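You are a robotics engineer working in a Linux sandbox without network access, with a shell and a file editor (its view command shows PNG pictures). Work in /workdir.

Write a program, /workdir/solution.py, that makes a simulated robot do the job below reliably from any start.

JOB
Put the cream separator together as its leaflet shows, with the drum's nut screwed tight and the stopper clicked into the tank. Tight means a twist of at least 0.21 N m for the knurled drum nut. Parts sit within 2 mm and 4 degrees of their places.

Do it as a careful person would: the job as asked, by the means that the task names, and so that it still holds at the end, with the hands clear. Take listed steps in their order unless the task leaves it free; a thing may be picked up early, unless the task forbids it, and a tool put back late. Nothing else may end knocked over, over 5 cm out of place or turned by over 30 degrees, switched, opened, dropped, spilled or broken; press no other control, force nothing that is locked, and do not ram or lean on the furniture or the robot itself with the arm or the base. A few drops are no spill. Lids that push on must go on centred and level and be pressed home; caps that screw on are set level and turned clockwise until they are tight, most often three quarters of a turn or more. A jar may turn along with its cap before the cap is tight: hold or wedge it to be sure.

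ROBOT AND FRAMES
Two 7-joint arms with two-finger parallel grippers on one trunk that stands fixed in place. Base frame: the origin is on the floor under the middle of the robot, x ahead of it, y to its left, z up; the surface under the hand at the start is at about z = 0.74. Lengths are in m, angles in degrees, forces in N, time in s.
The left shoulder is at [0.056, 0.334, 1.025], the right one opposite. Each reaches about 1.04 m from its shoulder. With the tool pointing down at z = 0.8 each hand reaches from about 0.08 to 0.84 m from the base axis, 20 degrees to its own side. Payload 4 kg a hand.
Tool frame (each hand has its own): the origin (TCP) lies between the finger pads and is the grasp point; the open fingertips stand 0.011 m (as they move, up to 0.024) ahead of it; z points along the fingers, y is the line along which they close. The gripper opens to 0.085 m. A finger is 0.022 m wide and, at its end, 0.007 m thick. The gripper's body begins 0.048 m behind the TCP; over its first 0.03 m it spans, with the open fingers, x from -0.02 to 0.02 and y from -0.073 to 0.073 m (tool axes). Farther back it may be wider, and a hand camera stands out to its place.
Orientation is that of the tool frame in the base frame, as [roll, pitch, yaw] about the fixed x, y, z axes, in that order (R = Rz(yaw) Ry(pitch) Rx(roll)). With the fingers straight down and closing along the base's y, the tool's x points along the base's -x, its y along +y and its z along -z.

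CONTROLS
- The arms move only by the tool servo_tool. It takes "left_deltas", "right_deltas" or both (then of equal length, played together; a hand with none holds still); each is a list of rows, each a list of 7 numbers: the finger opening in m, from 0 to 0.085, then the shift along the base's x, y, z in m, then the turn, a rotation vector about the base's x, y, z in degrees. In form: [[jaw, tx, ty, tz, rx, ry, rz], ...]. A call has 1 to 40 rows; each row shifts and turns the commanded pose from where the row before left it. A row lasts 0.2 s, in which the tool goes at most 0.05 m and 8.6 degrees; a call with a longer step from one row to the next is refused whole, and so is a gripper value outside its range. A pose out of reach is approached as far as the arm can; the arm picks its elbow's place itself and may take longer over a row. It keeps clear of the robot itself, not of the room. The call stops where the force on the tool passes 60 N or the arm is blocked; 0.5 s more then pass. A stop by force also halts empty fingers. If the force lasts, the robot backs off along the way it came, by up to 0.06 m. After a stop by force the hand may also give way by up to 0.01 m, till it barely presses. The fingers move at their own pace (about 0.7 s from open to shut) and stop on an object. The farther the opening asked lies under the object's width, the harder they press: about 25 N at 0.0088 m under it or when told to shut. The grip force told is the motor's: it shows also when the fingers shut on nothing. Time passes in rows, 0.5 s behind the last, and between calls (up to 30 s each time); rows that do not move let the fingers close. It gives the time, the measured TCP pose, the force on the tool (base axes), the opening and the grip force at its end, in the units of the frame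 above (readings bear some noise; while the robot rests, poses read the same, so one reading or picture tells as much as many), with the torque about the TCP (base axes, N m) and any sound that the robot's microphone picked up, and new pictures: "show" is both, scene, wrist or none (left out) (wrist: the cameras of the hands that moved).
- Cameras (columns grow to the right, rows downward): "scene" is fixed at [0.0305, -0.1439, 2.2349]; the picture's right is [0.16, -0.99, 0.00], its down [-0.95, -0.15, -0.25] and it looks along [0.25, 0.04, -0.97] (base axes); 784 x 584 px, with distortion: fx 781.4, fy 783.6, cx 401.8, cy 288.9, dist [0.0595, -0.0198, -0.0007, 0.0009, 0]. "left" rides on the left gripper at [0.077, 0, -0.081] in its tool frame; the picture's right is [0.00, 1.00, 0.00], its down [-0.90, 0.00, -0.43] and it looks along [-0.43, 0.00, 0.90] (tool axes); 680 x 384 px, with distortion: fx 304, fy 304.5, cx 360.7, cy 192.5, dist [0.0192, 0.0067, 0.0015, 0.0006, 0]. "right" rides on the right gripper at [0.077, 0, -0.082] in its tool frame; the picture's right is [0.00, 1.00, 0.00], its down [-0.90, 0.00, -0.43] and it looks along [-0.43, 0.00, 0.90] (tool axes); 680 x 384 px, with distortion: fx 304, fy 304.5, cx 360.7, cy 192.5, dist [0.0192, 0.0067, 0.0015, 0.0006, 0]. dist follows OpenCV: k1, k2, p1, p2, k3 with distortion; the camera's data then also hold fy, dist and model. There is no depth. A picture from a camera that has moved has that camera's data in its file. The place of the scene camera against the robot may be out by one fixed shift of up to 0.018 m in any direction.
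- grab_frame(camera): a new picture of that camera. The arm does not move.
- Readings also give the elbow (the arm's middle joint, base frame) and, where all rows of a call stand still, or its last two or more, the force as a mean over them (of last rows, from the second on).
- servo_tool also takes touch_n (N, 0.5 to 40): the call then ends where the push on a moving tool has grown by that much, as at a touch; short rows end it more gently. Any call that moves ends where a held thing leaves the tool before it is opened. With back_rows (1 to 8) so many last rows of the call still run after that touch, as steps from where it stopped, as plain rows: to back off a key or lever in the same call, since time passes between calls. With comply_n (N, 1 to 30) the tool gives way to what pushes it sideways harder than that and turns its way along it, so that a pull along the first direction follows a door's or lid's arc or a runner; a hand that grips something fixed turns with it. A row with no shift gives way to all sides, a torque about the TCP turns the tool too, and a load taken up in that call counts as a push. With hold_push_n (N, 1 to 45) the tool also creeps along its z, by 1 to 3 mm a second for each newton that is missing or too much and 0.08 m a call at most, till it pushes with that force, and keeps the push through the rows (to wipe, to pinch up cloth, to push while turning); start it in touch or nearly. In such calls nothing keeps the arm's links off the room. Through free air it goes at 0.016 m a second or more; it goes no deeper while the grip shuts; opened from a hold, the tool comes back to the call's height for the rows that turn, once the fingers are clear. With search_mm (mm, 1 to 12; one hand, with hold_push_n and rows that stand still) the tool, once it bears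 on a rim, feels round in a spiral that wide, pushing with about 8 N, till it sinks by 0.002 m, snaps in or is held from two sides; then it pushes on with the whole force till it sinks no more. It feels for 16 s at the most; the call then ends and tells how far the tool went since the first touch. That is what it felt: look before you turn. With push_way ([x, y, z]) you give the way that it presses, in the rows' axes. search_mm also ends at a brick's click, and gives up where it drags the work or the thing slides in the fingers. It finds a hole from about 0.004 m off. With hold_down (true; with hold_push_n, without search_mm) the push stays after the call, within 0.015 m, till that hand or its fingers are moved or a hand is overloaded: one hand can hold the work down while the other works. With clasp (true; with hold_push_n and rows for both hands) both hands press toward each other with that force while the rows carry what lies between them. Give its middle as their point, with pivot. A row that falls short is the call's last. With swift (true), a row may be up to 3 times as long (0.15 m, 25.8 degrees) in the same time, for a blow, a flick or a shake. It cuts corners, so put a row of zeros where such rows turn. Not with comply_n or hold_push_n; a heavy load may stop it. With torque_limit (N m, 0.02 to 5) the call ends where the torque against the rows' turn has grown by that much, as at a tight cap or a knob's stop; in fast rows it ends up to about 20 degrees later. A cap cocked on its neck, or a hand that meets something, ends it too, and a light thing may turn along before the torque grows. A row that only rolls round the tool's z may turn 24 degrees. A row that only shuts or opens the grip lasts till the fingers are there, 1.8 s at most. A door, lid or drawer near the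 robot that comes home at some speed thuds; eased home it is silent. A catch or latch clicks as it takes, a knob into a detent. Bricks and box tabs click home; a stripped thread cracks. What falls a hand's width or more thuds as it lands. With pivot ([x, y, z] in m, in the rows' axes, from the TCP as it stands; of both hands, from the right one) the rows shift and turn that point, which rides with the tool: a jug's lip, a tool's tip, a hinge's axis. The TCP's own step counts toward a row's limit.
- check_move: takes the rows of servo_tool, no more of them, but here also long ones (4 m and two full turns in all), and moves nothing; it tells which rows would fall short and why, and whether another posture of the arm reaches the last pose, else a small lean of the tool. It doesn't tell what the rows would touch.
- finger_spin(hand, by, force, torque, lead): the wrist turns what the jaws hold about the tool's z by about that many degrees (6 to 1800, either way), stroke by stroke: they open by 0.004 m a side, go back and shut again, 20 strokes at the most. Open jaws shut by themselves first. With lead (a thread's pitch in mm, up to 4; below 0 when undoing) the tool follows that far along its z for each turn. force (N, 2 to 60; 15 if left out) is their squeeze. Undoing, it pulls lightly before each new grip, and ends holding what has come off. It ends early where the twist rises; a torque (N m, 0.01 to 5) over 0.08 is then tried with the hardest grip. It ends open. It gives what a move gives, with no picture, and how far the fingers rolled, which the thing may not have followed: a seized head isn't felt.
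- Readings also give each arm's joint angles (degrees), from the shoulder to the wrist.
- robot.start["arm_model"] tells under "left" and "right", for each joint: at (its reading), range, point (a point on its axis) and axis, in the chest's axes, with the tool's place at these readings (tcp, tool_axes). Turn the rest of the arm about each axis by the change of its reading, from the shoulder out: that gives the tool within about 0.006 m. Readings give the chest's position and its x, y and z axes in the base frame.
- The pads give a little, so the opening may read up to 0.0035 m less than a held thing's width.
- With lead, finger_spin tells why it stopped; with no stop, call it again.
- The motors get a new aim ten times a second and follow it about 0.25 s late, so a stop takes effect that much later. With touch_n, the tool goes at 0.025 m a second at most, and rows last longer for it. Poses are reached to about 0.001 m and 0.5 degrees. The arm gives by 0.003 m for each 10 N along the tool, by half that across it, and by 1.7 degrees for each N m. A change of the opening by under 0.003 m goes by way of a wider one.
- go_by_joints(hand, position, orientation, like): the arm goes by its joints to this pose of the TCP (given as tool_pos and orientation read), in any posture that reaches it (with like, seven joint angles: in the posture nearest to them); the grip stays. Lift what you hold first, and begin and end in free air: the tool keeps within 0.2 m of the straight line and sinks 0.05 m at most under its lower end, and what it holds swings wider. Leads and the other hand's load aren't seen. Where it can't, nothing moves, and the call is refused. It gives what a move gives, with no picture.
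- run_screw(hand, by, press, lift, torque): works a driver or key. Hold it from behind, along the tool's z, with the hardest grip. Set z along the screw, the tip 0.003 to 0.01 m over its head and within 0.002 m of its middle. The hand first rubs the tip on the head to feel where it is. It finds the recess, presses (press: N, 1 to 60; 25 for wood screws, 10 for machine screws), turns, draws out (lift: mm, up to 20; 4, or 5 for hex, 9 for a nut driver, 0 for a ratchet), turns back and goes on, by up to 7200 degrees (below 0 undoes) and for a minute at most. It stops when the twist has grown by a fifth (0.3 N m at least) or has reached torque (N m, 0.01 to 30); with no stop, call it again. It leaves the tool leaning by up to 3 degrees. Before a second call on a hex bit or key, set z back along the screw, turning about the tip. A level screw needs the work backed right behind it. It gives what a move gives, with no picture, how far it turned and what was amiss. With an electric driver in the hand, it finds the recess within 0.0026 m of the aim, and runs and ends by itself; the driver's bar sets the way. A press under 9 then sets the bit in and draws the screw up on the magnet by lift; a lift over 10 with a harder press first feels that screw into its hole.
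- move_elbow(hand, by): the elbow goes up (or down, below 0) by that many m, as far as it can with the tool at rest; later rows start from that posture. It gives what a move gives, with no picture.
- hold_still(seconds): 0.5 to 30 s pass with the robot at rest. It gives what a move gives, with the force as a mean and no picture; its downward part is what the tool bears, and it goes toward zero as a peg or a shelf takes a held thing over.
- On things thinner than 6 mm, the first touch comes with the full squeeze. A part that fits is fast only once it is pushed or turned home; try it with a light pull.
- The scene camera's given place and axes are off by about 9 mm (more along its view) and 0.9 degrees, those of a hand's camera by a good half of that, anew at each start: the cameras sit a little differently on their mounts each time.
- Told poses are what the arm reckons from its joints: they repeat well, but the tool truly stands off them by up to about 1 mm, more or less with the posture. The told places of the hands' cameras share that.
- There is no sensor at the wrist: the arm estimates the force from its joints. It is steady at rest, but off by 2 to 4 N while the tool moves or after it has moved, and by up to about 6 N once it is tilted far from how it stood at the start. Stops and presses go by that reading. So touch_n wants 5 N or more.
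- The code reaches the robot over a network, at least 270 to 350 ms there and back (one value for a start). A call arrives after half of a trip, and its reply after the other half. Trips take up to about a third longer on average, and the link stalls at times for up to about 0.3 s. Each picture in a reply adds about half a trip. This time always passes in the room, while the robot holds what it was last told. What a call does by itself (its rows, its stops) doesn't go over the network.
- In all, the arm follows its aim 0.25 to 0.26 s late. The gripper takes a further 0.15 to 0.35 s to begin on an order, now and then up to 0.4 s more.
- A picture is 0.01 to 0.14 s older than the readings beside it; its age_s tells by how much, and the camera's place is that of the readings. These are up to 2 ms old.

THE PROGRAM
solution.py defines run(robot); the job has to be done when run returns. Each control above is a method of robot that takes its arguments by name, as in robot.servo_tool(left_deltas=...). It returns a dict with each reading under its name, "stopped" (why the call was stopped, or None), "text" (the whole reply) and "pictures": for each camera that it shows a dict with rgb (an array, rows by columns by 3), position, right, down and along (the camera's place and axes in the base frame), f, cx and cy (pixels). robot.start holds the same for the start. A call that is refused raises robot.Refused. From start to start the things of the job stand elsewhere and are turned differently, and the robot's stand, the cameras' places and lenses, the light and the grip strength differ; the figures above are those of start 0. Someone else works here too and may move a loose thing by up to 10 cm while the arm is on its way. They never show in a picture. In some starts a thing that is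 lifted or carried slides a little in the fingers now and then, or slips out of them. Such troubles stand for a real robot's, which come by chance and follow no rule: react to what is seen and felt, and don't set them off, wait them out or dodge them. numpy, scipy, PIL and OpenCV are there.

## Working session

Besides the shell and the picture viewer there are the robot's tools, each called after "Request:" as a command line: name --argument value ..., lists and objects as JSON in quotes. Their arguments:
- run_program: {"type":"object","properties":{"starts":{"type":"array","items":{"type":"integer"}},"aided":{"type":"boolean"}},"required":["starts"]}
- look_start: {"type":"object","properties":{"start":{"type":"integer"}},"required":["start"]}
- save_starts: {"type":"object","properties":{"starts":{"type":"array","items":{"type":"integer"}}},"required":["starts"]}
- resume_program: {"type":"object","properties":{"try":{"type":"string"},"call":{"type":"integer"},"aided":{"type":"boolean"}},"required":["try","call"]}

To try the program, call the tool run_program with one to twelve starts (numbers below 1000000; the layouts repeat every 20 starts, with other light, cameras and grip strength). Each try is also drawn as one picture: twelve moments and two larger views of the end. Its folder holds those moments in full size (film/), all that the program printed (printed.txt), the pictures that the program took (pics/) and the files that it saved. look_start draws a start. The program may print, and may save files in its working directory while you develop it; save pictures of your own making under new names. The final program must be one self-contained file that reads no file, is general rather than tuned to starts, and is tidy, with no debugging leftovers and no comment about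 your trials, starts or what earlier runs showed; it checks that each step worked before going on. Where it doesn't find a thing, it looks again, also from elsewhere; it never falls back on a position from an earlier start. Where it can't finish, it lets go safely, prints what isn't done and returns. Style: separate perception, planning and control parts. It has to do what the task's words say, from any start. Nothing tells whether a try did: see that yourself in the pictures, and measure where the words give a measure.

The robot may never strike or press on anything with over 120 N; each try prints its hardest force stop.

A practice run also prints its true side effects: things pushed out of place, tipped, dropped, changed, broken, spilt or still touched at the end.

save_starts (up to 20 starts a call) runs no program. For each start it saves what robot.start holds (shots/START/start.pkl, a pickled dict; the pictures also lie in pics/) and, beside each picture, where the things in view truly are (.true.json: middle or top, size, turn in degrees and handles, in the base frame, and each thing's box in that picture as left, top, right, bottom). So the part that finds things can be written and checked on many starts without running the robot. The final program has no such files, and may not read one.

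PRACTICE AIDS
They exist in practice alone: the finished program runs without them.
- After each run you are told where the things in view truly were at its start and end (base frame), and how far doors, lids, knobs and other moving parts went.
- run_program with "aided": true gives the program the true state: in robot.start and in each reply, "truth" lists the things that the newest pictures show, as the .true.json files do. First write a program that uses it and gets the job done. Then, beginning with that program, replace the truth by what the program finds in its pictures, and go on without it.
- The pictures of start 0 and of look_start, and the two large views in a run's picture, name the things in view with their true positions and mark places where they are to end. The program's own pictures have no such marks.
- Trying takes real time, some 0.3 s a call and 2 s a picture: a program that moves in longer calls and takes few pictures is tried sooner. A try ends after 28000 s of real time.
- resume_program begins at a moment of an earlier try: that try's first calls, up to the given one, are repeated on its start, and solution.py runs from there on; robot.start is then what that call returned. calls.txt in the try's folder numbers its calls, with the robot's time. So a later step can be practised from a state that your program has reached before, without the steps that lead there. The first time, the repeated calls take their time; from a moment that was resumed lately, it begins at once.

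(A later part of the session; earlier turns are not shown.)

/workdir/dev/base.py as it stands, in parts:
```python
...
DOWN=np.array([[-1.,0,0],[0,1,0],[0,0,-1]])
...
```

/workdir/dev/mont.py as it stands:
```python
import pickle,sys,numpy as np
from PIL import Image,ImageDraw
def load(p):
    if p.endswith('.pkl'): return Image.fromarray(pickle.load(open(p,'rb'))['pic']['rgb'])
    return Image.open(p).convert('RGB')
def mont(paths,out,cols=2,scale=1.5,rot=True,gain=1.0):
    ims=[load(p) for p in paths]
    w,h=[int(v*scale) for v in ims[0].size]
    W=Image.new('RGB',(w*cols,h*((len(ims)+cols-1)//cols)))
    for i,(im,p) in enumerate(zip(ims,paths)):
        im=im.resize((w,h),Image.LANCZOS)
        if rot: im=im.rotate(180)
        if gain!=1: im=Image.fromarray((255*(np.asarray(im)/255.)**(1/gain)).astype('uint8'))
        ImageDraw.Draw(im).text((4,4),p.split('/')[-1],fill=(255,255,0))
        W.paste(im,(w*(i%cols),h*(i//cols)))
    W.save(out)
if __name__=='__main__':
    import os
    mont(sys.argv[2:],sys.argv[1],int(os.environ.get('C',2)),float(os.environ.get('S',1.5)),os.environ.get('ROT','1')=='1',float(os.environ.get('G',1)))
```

View /workdir/v/a.png

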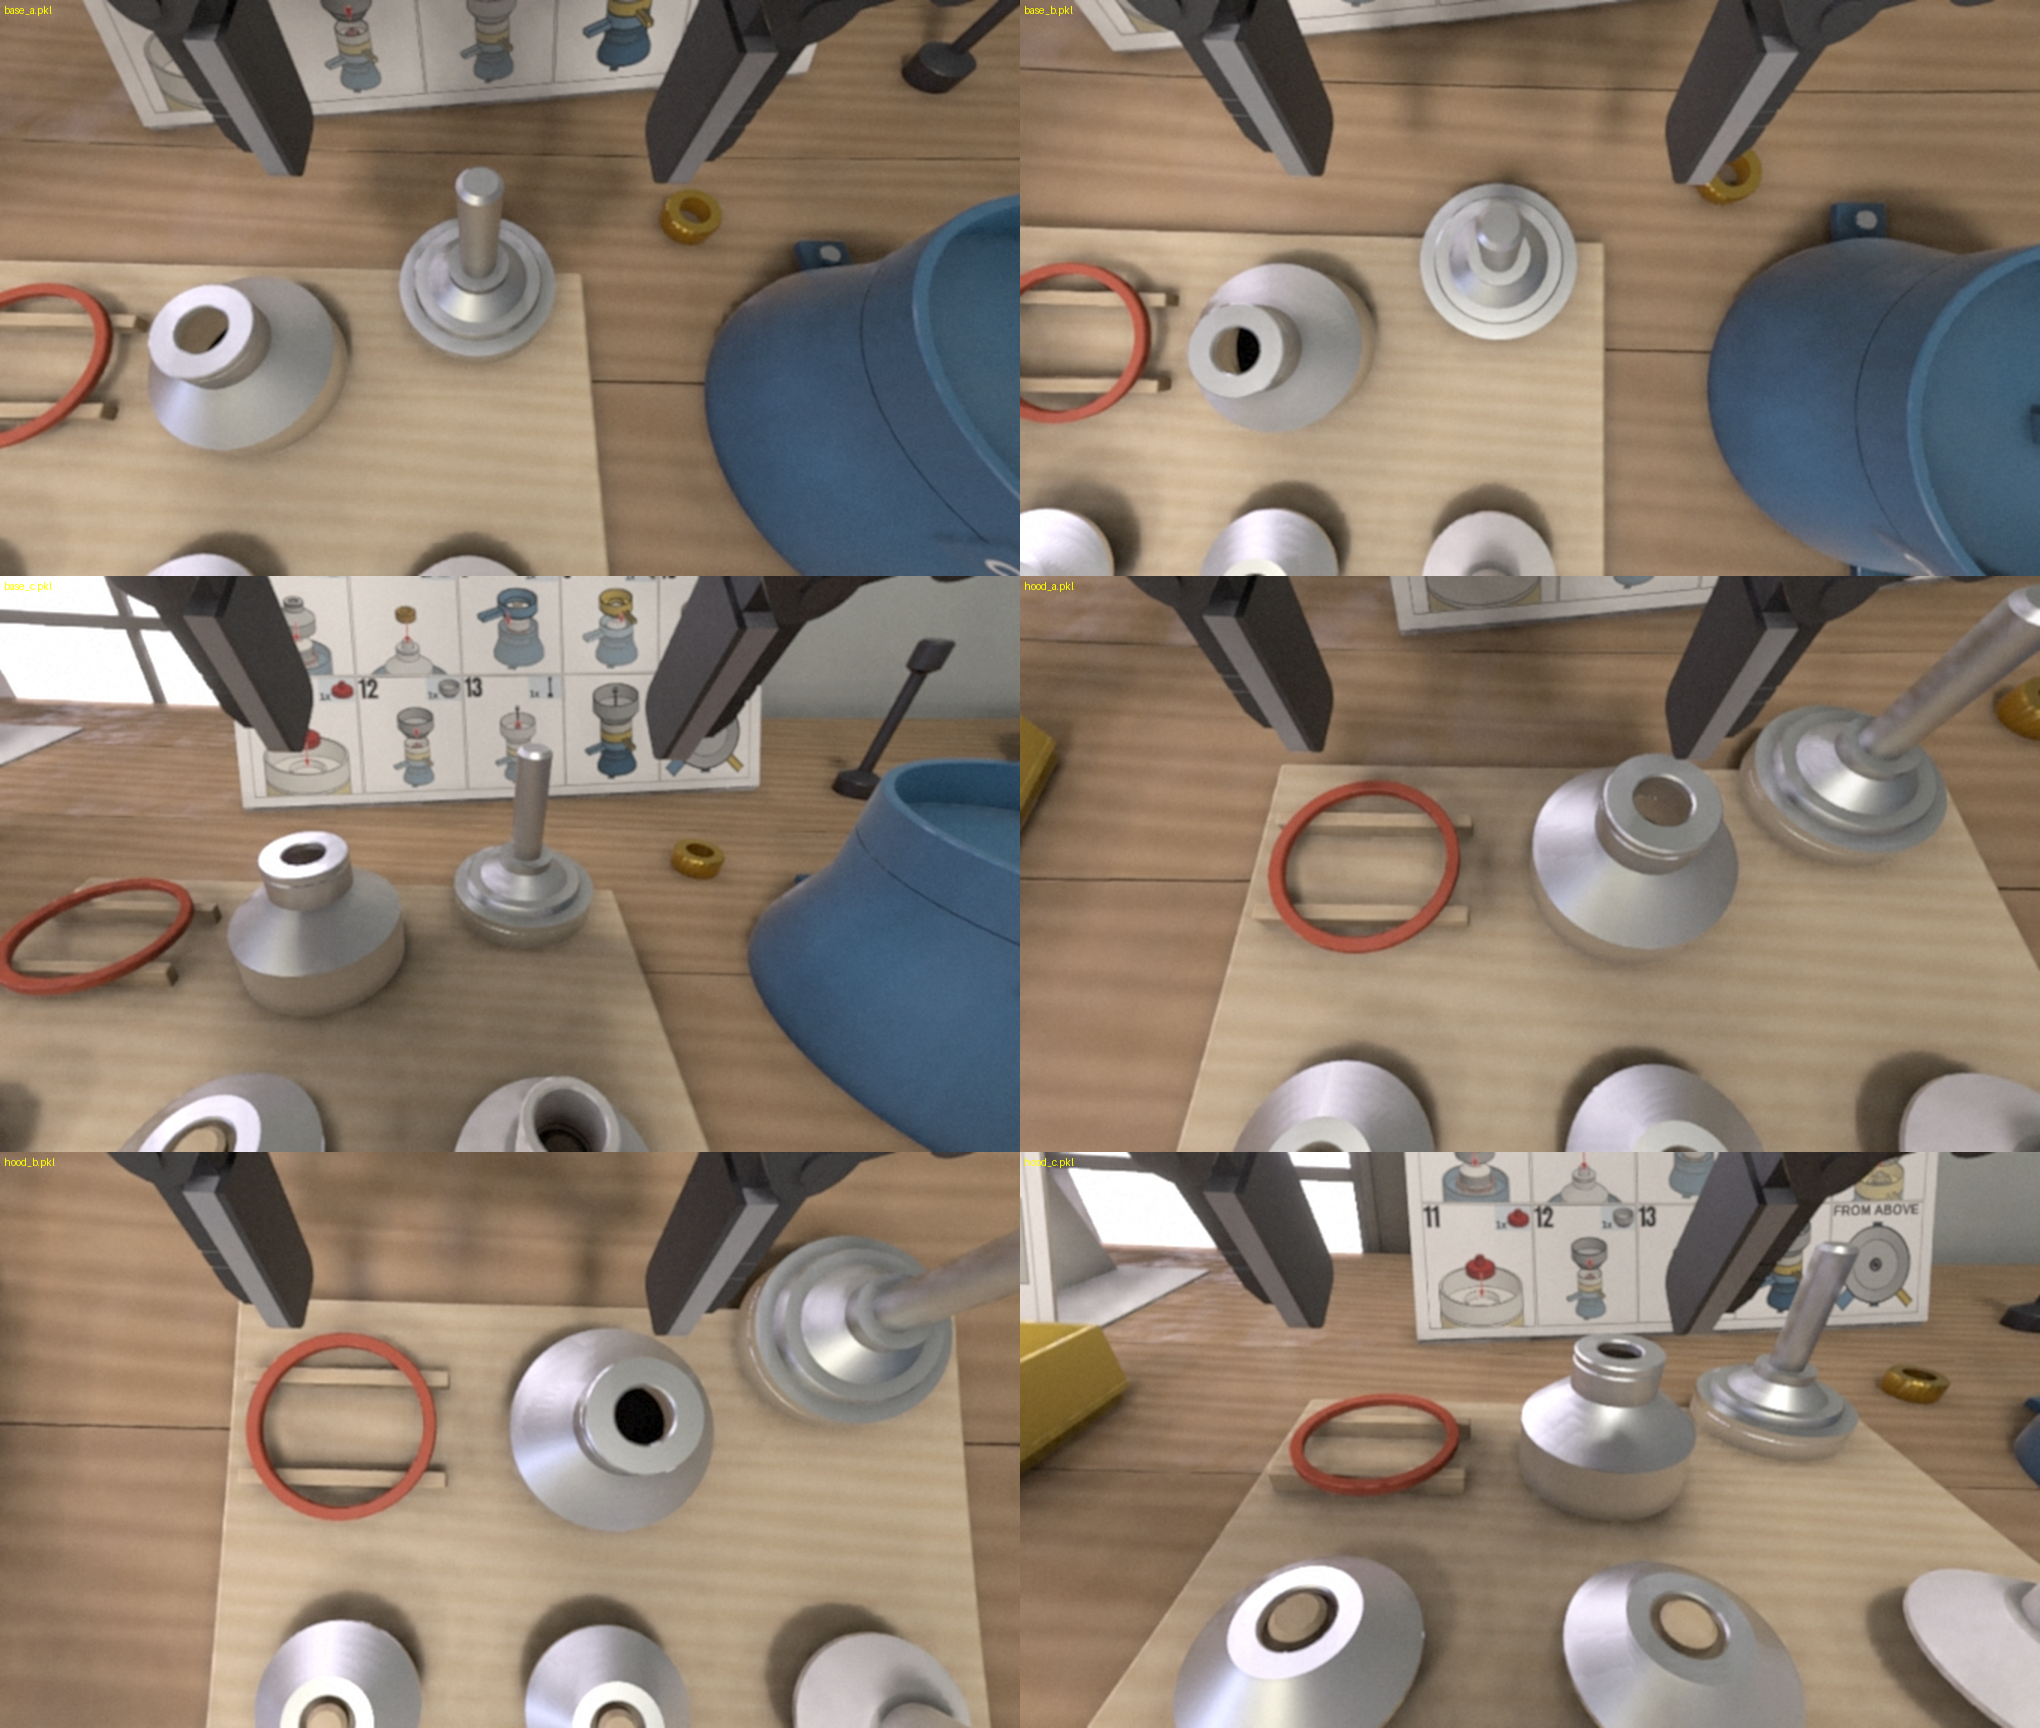

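View /workdir/v/b.png

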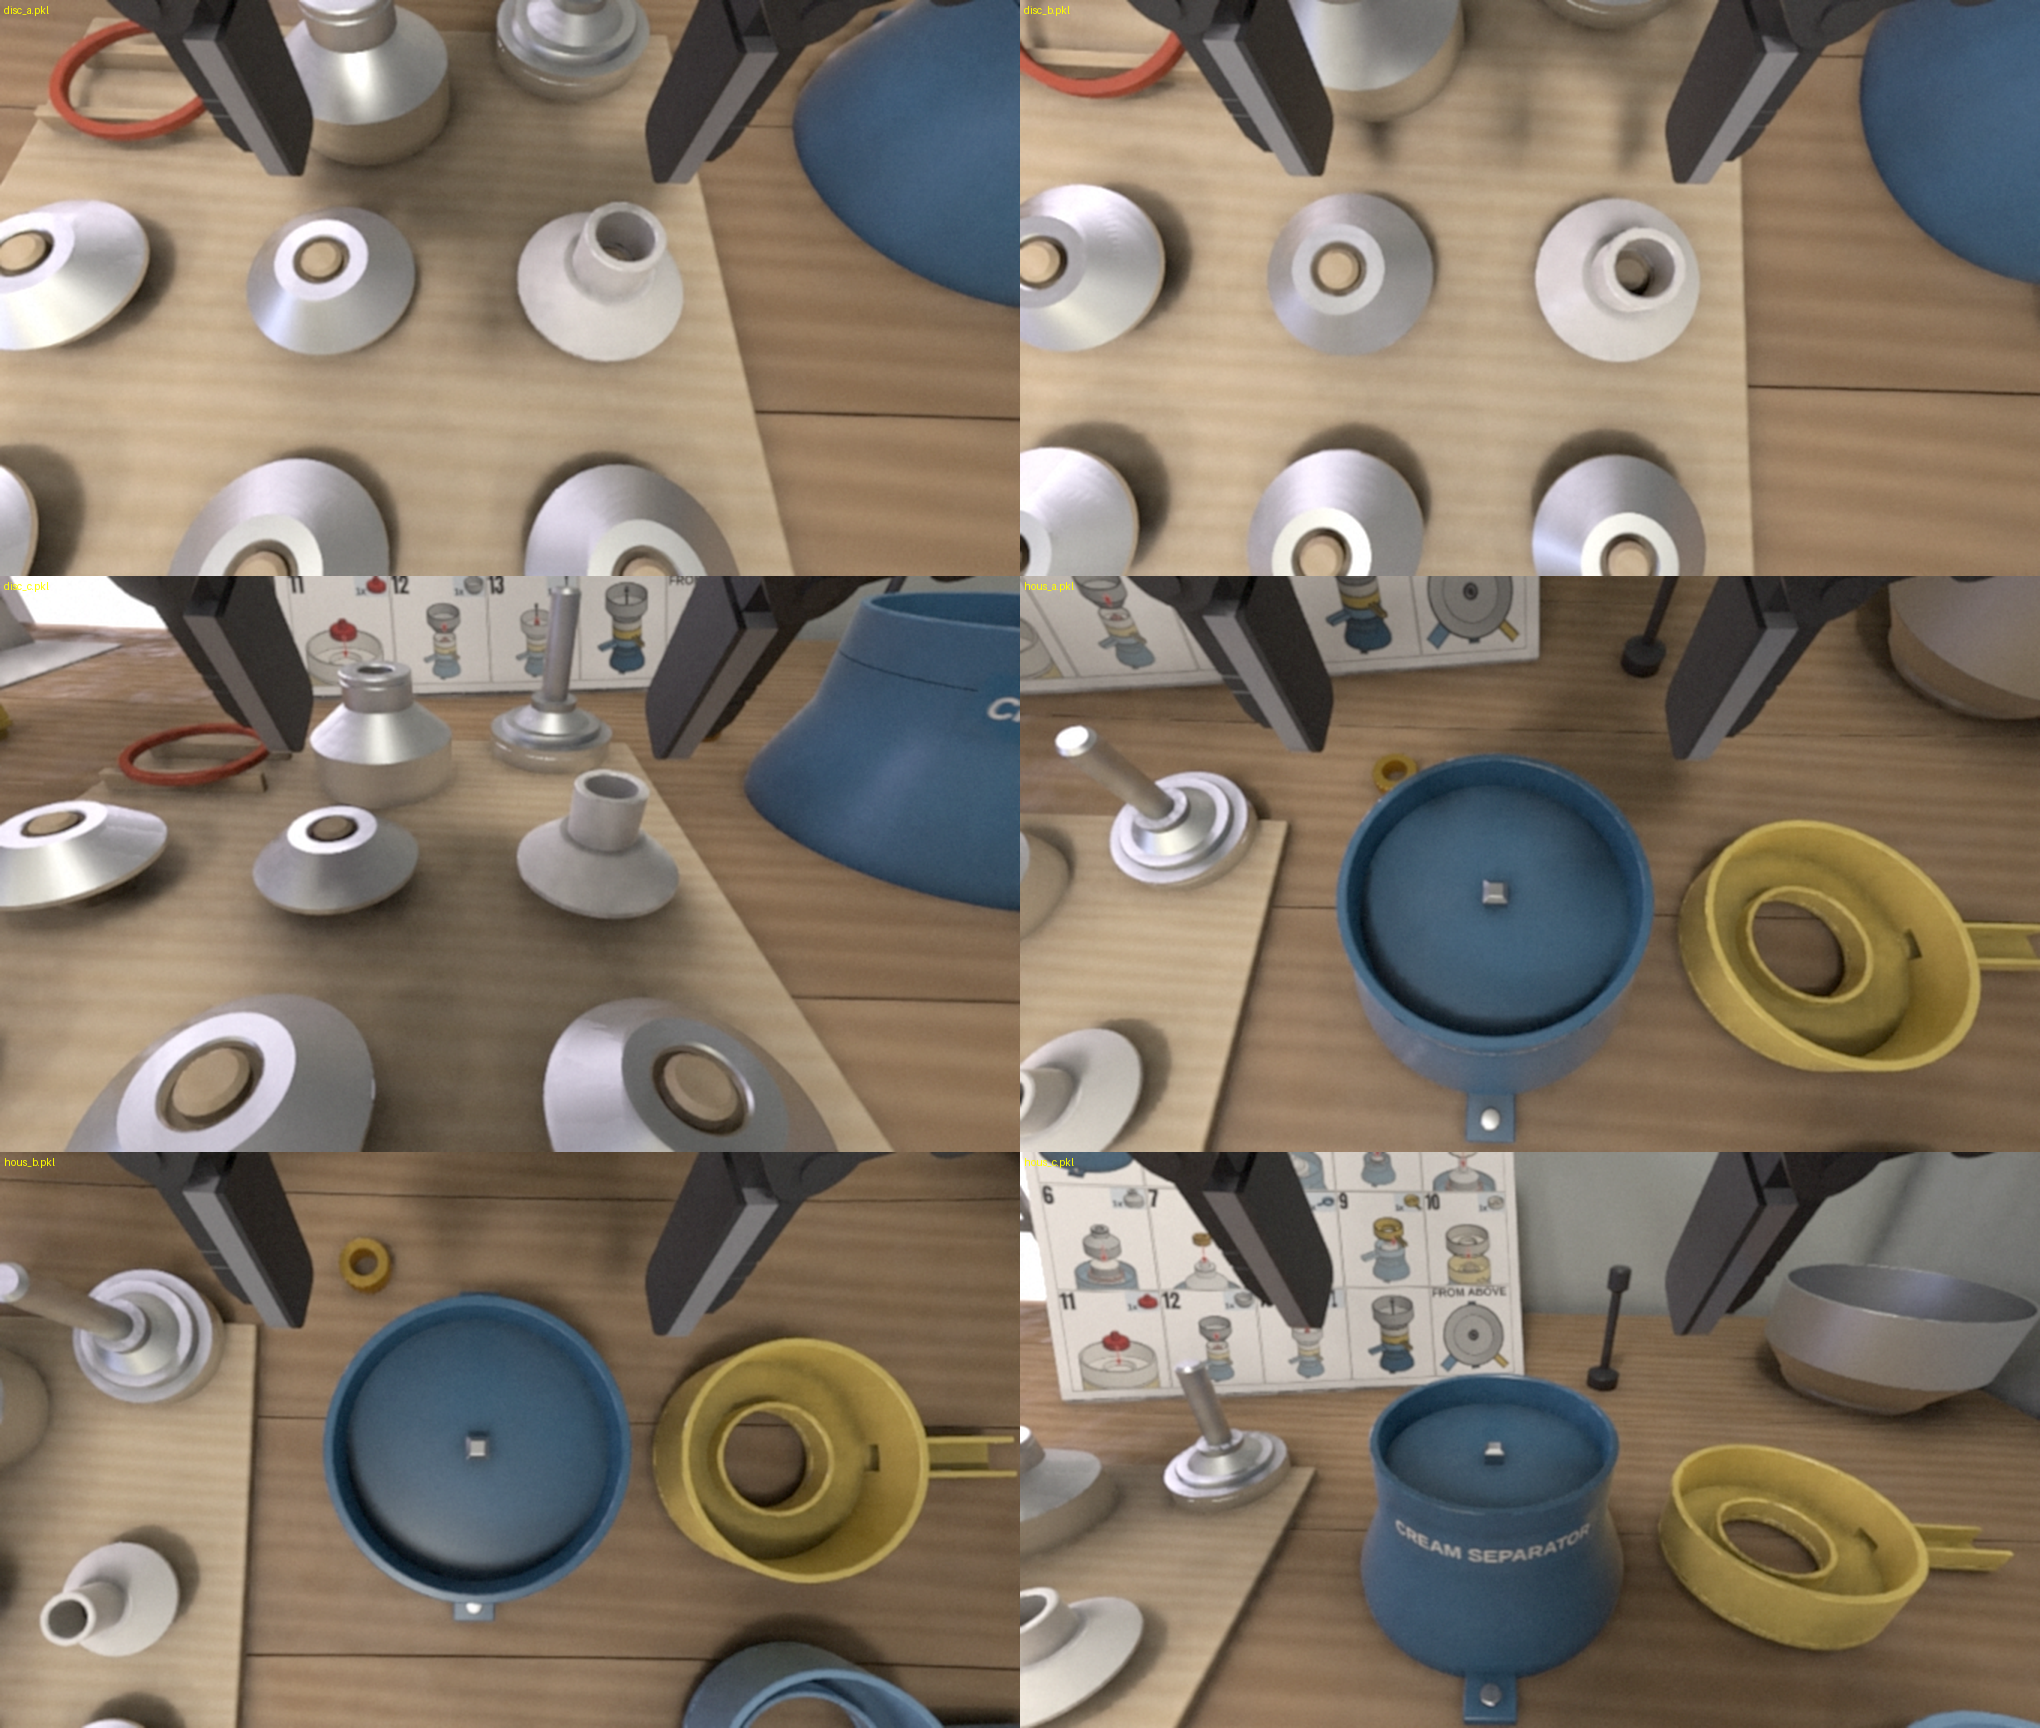

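View /workdir/v/c.png

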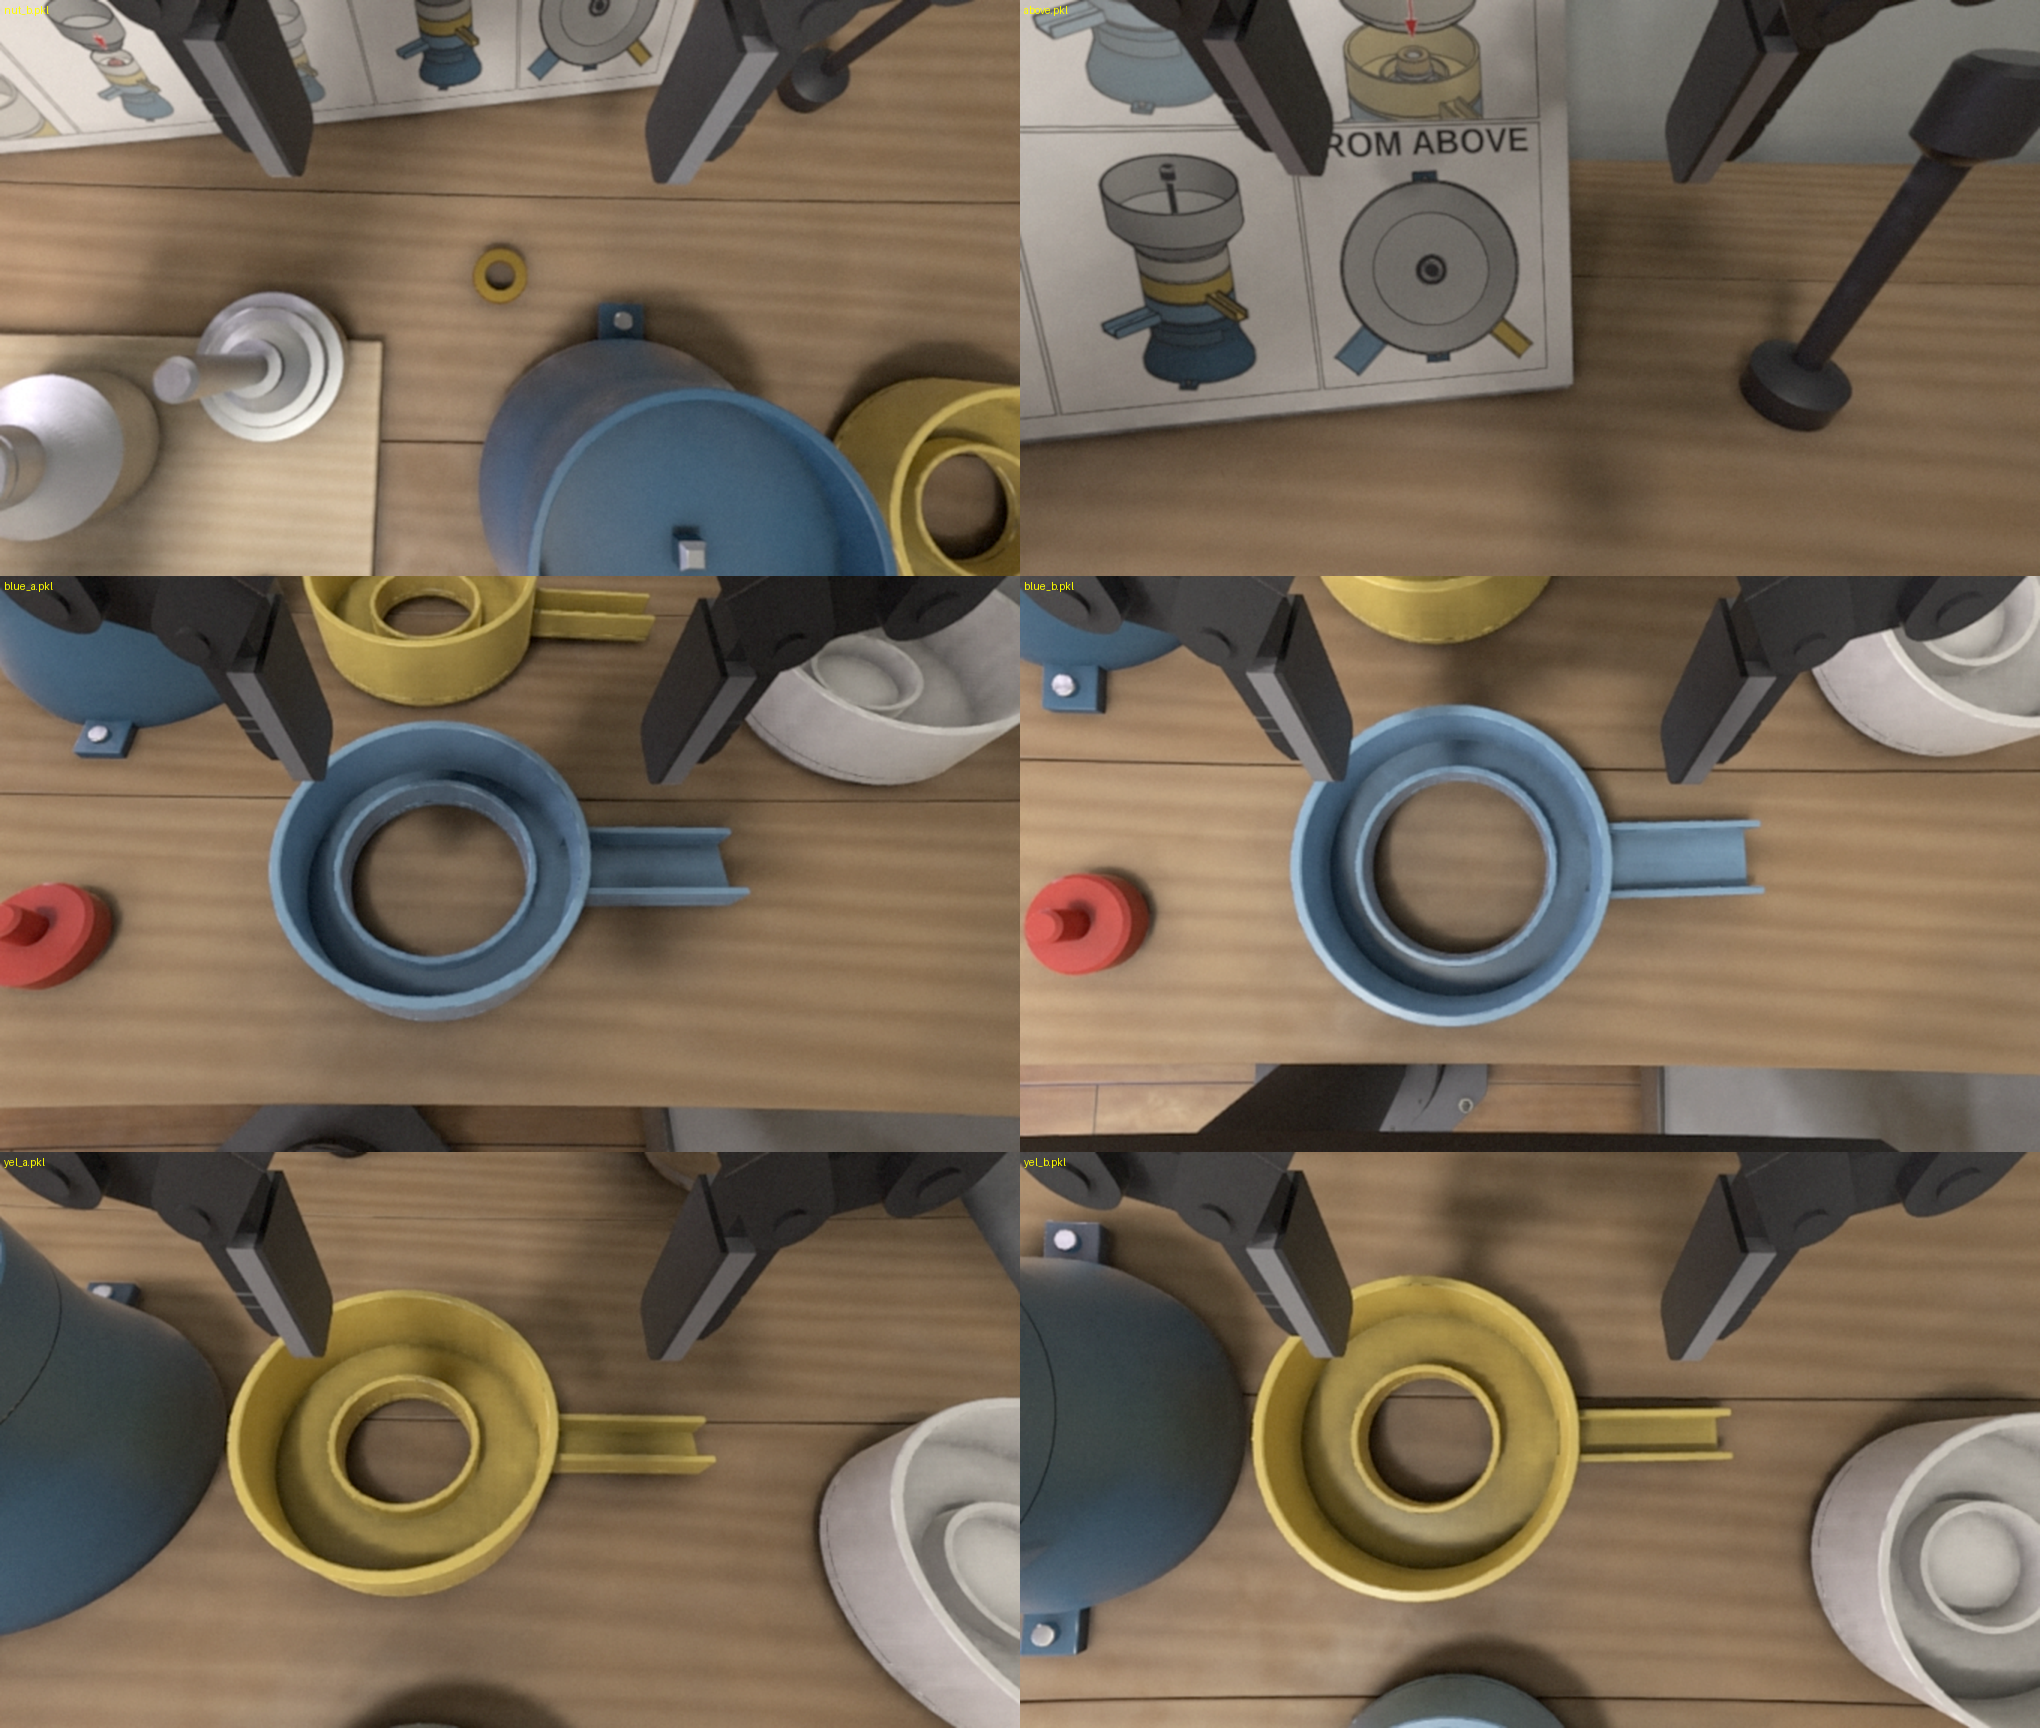

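View /workdir/v/d.png

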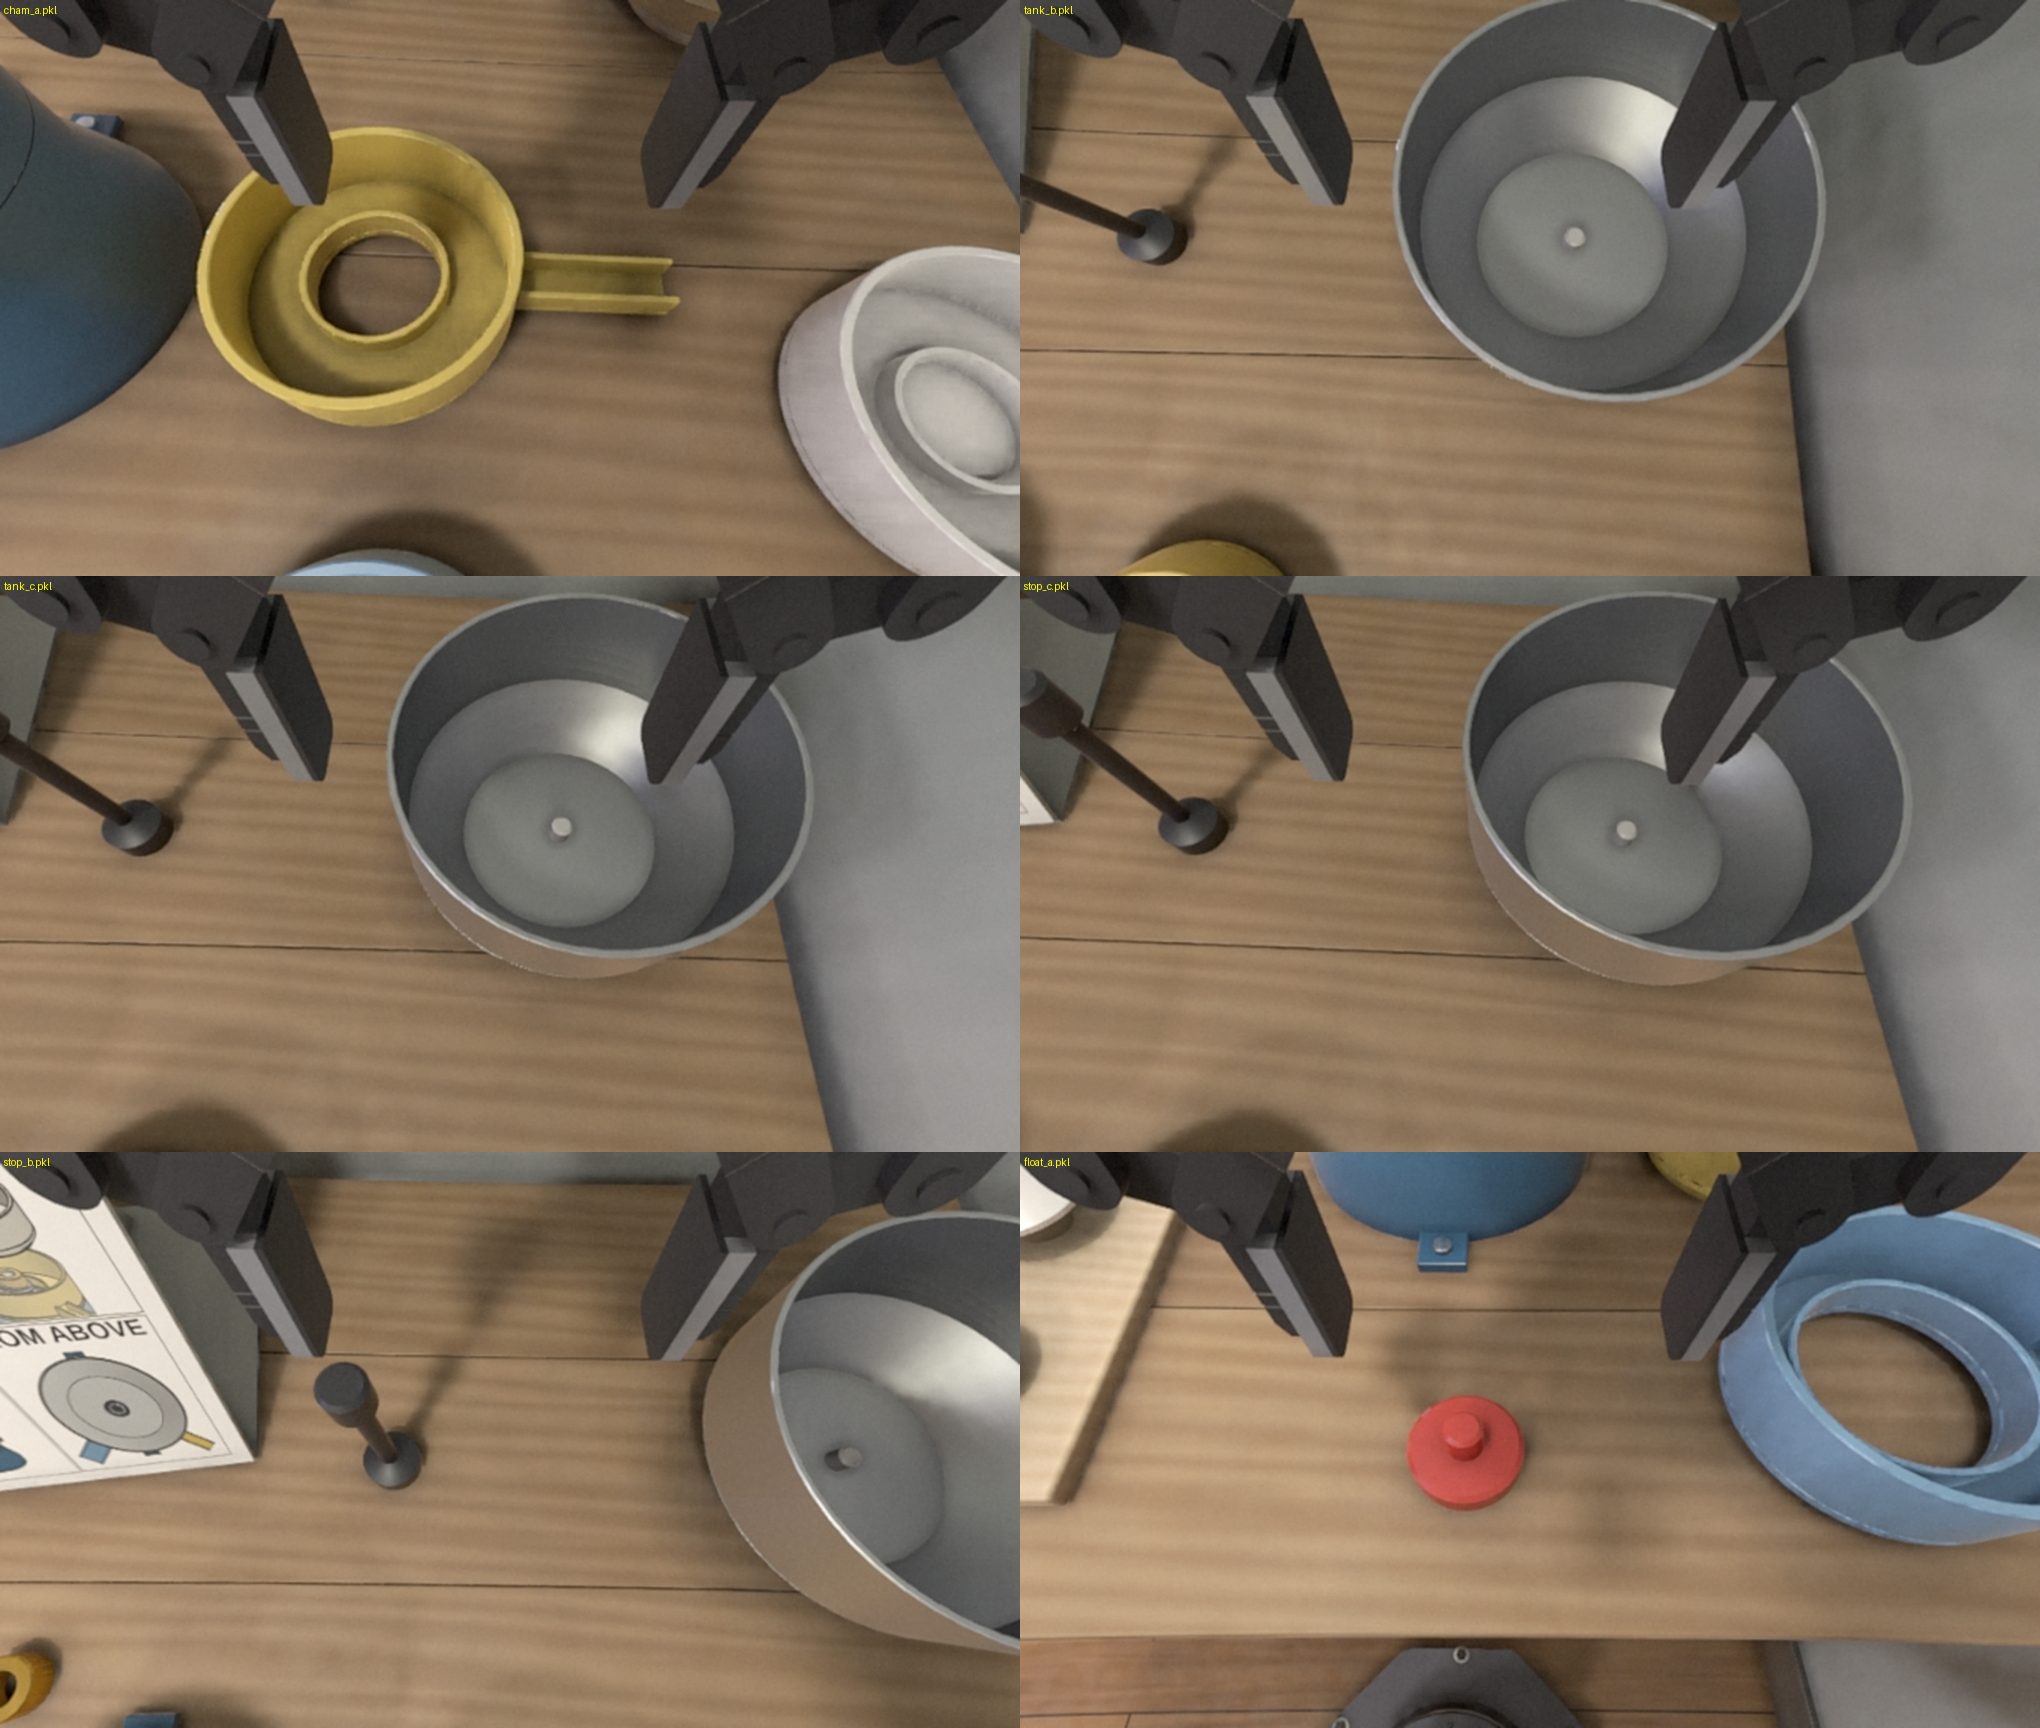

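```bash
cd /workdir
python3 - <<'E'
import pickle,glob,numpy as np
from scipy.spatial.transform import Rotation as Rot
np.set_printoptions(precision=4,suppress=True,linewidth=150)
for f in sorted(glob.glob('runs/004_start0/*.pkl'))[:14]:
    d=pickle.load(open(f,'rb'));p=d['pic']
    C=np.array([p['right'],p['down'],p['along']]).T
    print(f.split('/')[-1],d['R'].T@(p['position']-d['p']),d['R'].T@C[:,2],d['R'].T@C[:,0])
for i in range(8):
    d=pickle.load(open(f'shots/{i}/start.pkl','rb'))
    for s in ('left','right'):
        p=d['pictures'][s];R=Rot.from_euler('xyz',d[s+'_orientation'],degrees=True).as_matrix()
        print(i,s,R.T@(p['position']-d[s+'_tool_pos']),R.T@p['along'],p['f'],p['fy'],p['cx'],p['cy'],p['dist'])
E
```

```text
above.pkl [ 0.0784  0.0012 -0.0814] [-0.433  -0.0018  0.9014] [-0.     1.     0.002]
base_a.pkl [ 0.0773  0.0016 -0.0811] [-0.4336 -0.0013  0.9011] [0.     1.     0.0014]
base_b.pkl [ 0.0765  0.001  -0.0799] [-0.4286  0.0038  0.9034] [ 0.0033  1.     -0.0026]
base_c.pkl [ 0.0773  0.0009 -0.0813] [-0.4302  0.0012  0.9027] [ 0.001   1.     -0.0009]
blue_a.pkl [ 0.0759 -0.0007 -0.081 ] [-0.4315 -0.0004  0.9021] [0.0009 1.     0.0008]
blue_b.pkl [ 0.0763 -0.0003 -0.0806] [-0.4302 -0.0005  0.9028] [0.0001 1.     0.0005]
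cham_a.pkl [ 0.0757 -0.0007 -0.0812] [-0.4302 -0.0006  0.9027] [-0.001   1.      0.0002]
cham_b.pkl [ 0.0756 -0.0007 -0.081 ] [-0.4315 -0.0005  0.9021] [-0.0009  1.      0.0002]
disc_a.pkl [ 0.0773  0.0008 -0.0811] [-0.4308  0.0012  0.9024] [ 0.0005  1.     -0.0011]
disc_b.pkl [ 0.077   0.0011 -0.0813] [-0.4332  0.0004  0.9012] [ 0.0006  1.     -0.0001]
disc_c.pkl [ 0.0773  0.0011 -0.0815] [-0.4309  0.0001  0.9024] [0.0003 1.     0.    ]
float_a.pkl [ 0.0749 -0.0011 -0.0811] [-0.4294  0.0057  0.9031] [-0.      1.     -0.0064]
hood_a.pkl [ 0.077   0.0008 -0.0814] [-0.428  -0.0017  0.9038] [-0.0008  1.      0.0015]
hood_b.pkl [ 0.077   0.001  -0.0812] [-0.4303  0.0042  0.9027] [ 0.0012  1.     -0.0041]
0 left [ 0.0777  0.001  -0.0812] [-0.4306 -0.0007  0.9026] 304.0 304.5 360.7 192.5 [0.0192 0.0067 0.0015 0.0006 0.    ]
0 right [ 0.0756 -0.0009 -0.0811] [-0.4302  0.0003  0.9028] 304.0 304.5 360.7 192.5 [0.0192 0.0067 0.0015 0.0006 0.    ]
1 left [ 0.0771 -0.001  -0.0815] [-0.431   0.0001  0.9023] 304.0 304.5 360.7 192.5 [0.0192 0.0067 0.0015 0.0006 0.    ]
1 right [ 0.0774  0.001  -0.0813] [-0.4308  0.0008  0.9025] 304.0 304.5 360.7 192.5 [0.0192 0.0067 0.0015 0.0006 0.    ]
2 left [ 0.076   0.0003 -0.0811] [-0.4294 -0.0001  0.9031] 304.0 304.5 360.7 192.5 [0.0192 0.0067 0.0015 0.0006 0.    ]
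2 right [ 0.078  -0.0007 -0.0811] [-0.4295 -0.0008  0.9031] 304.0 304.5 360.7 192.5 [0.0192 0.0067 0.0015 0.0006 0.    ]
3 left [ 0.0763 -0.0002 -0.0815] [-0.4293 -0.0003  0.9032] 304.0 304.5 360.7 192.5 [0.0192 0.0067 0.0015 0.0006 0.    ]
3 right [ 0.0785  0.0001 -0.0813] [-0.429  -0.0007  0.9034] 304.0 304.5 360.7 192.5 [0.0192 0.0067 0.0015 0.0006 0.    ]
4 left [ 0.0766 -0.001  -0.0813] [-0.4293  0.0001  0.9032] 304.0 304.5 360.7 192.5 [0.0192 0.0067 0.0015 0.0006 0.    ]
4 right [ 0.0777  0.0011 -0.0812] [-0.4297 -0.0009  0.903 ] 304.0 304.5 360.7 192.5 [0.0192 0.0067 0.0015 0.0006 0.    ]
5 left [ 0.0778 -0.001  -0.081 ] [-0.4302  0.0001  0.9027] 304.0 304.5 360.7 192.5 [0.0192 0.0067 0.0015 0.0006 0.    ]
5 right [ 0.0772  0.0014 -0.0813] [-0.4302 -0.0012  0.9027] 304.0 304.5 360.7 192.5 [0.0192 0.0067 0.0015 0.0006 0.    ]
6 left [ 0.0761 -0.0004 -0.0812] [-0.4305 -0.0011  0.9027] 304.0 304.5 360.7 192.5 [0.0192 0.0067 0.0015 0.0006 0.    ]
6 right [ 0.0781  0.     -0.0814] [-0.4293 -0.0018  0.9032] 304.0 304.5 360.7 192.5 [0.0192 0.0067 0.0015 0.0006 0.    ]
7 left [ 0.078  -0.0004 -0.0813] [-0.4314 -0.      0.9021] 304.0 304.5 360.7 192.5 [0.0192 0.0067 0.0015 0.0006 0.    ]
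7 right [ 0.0762  0.0009 -0.0811] [-0.4305  0.0003  0.9026] 304.0 304.5 360.7 192.5 [0.0192 0.0067 0.0015 0.0006 0.    ]
```

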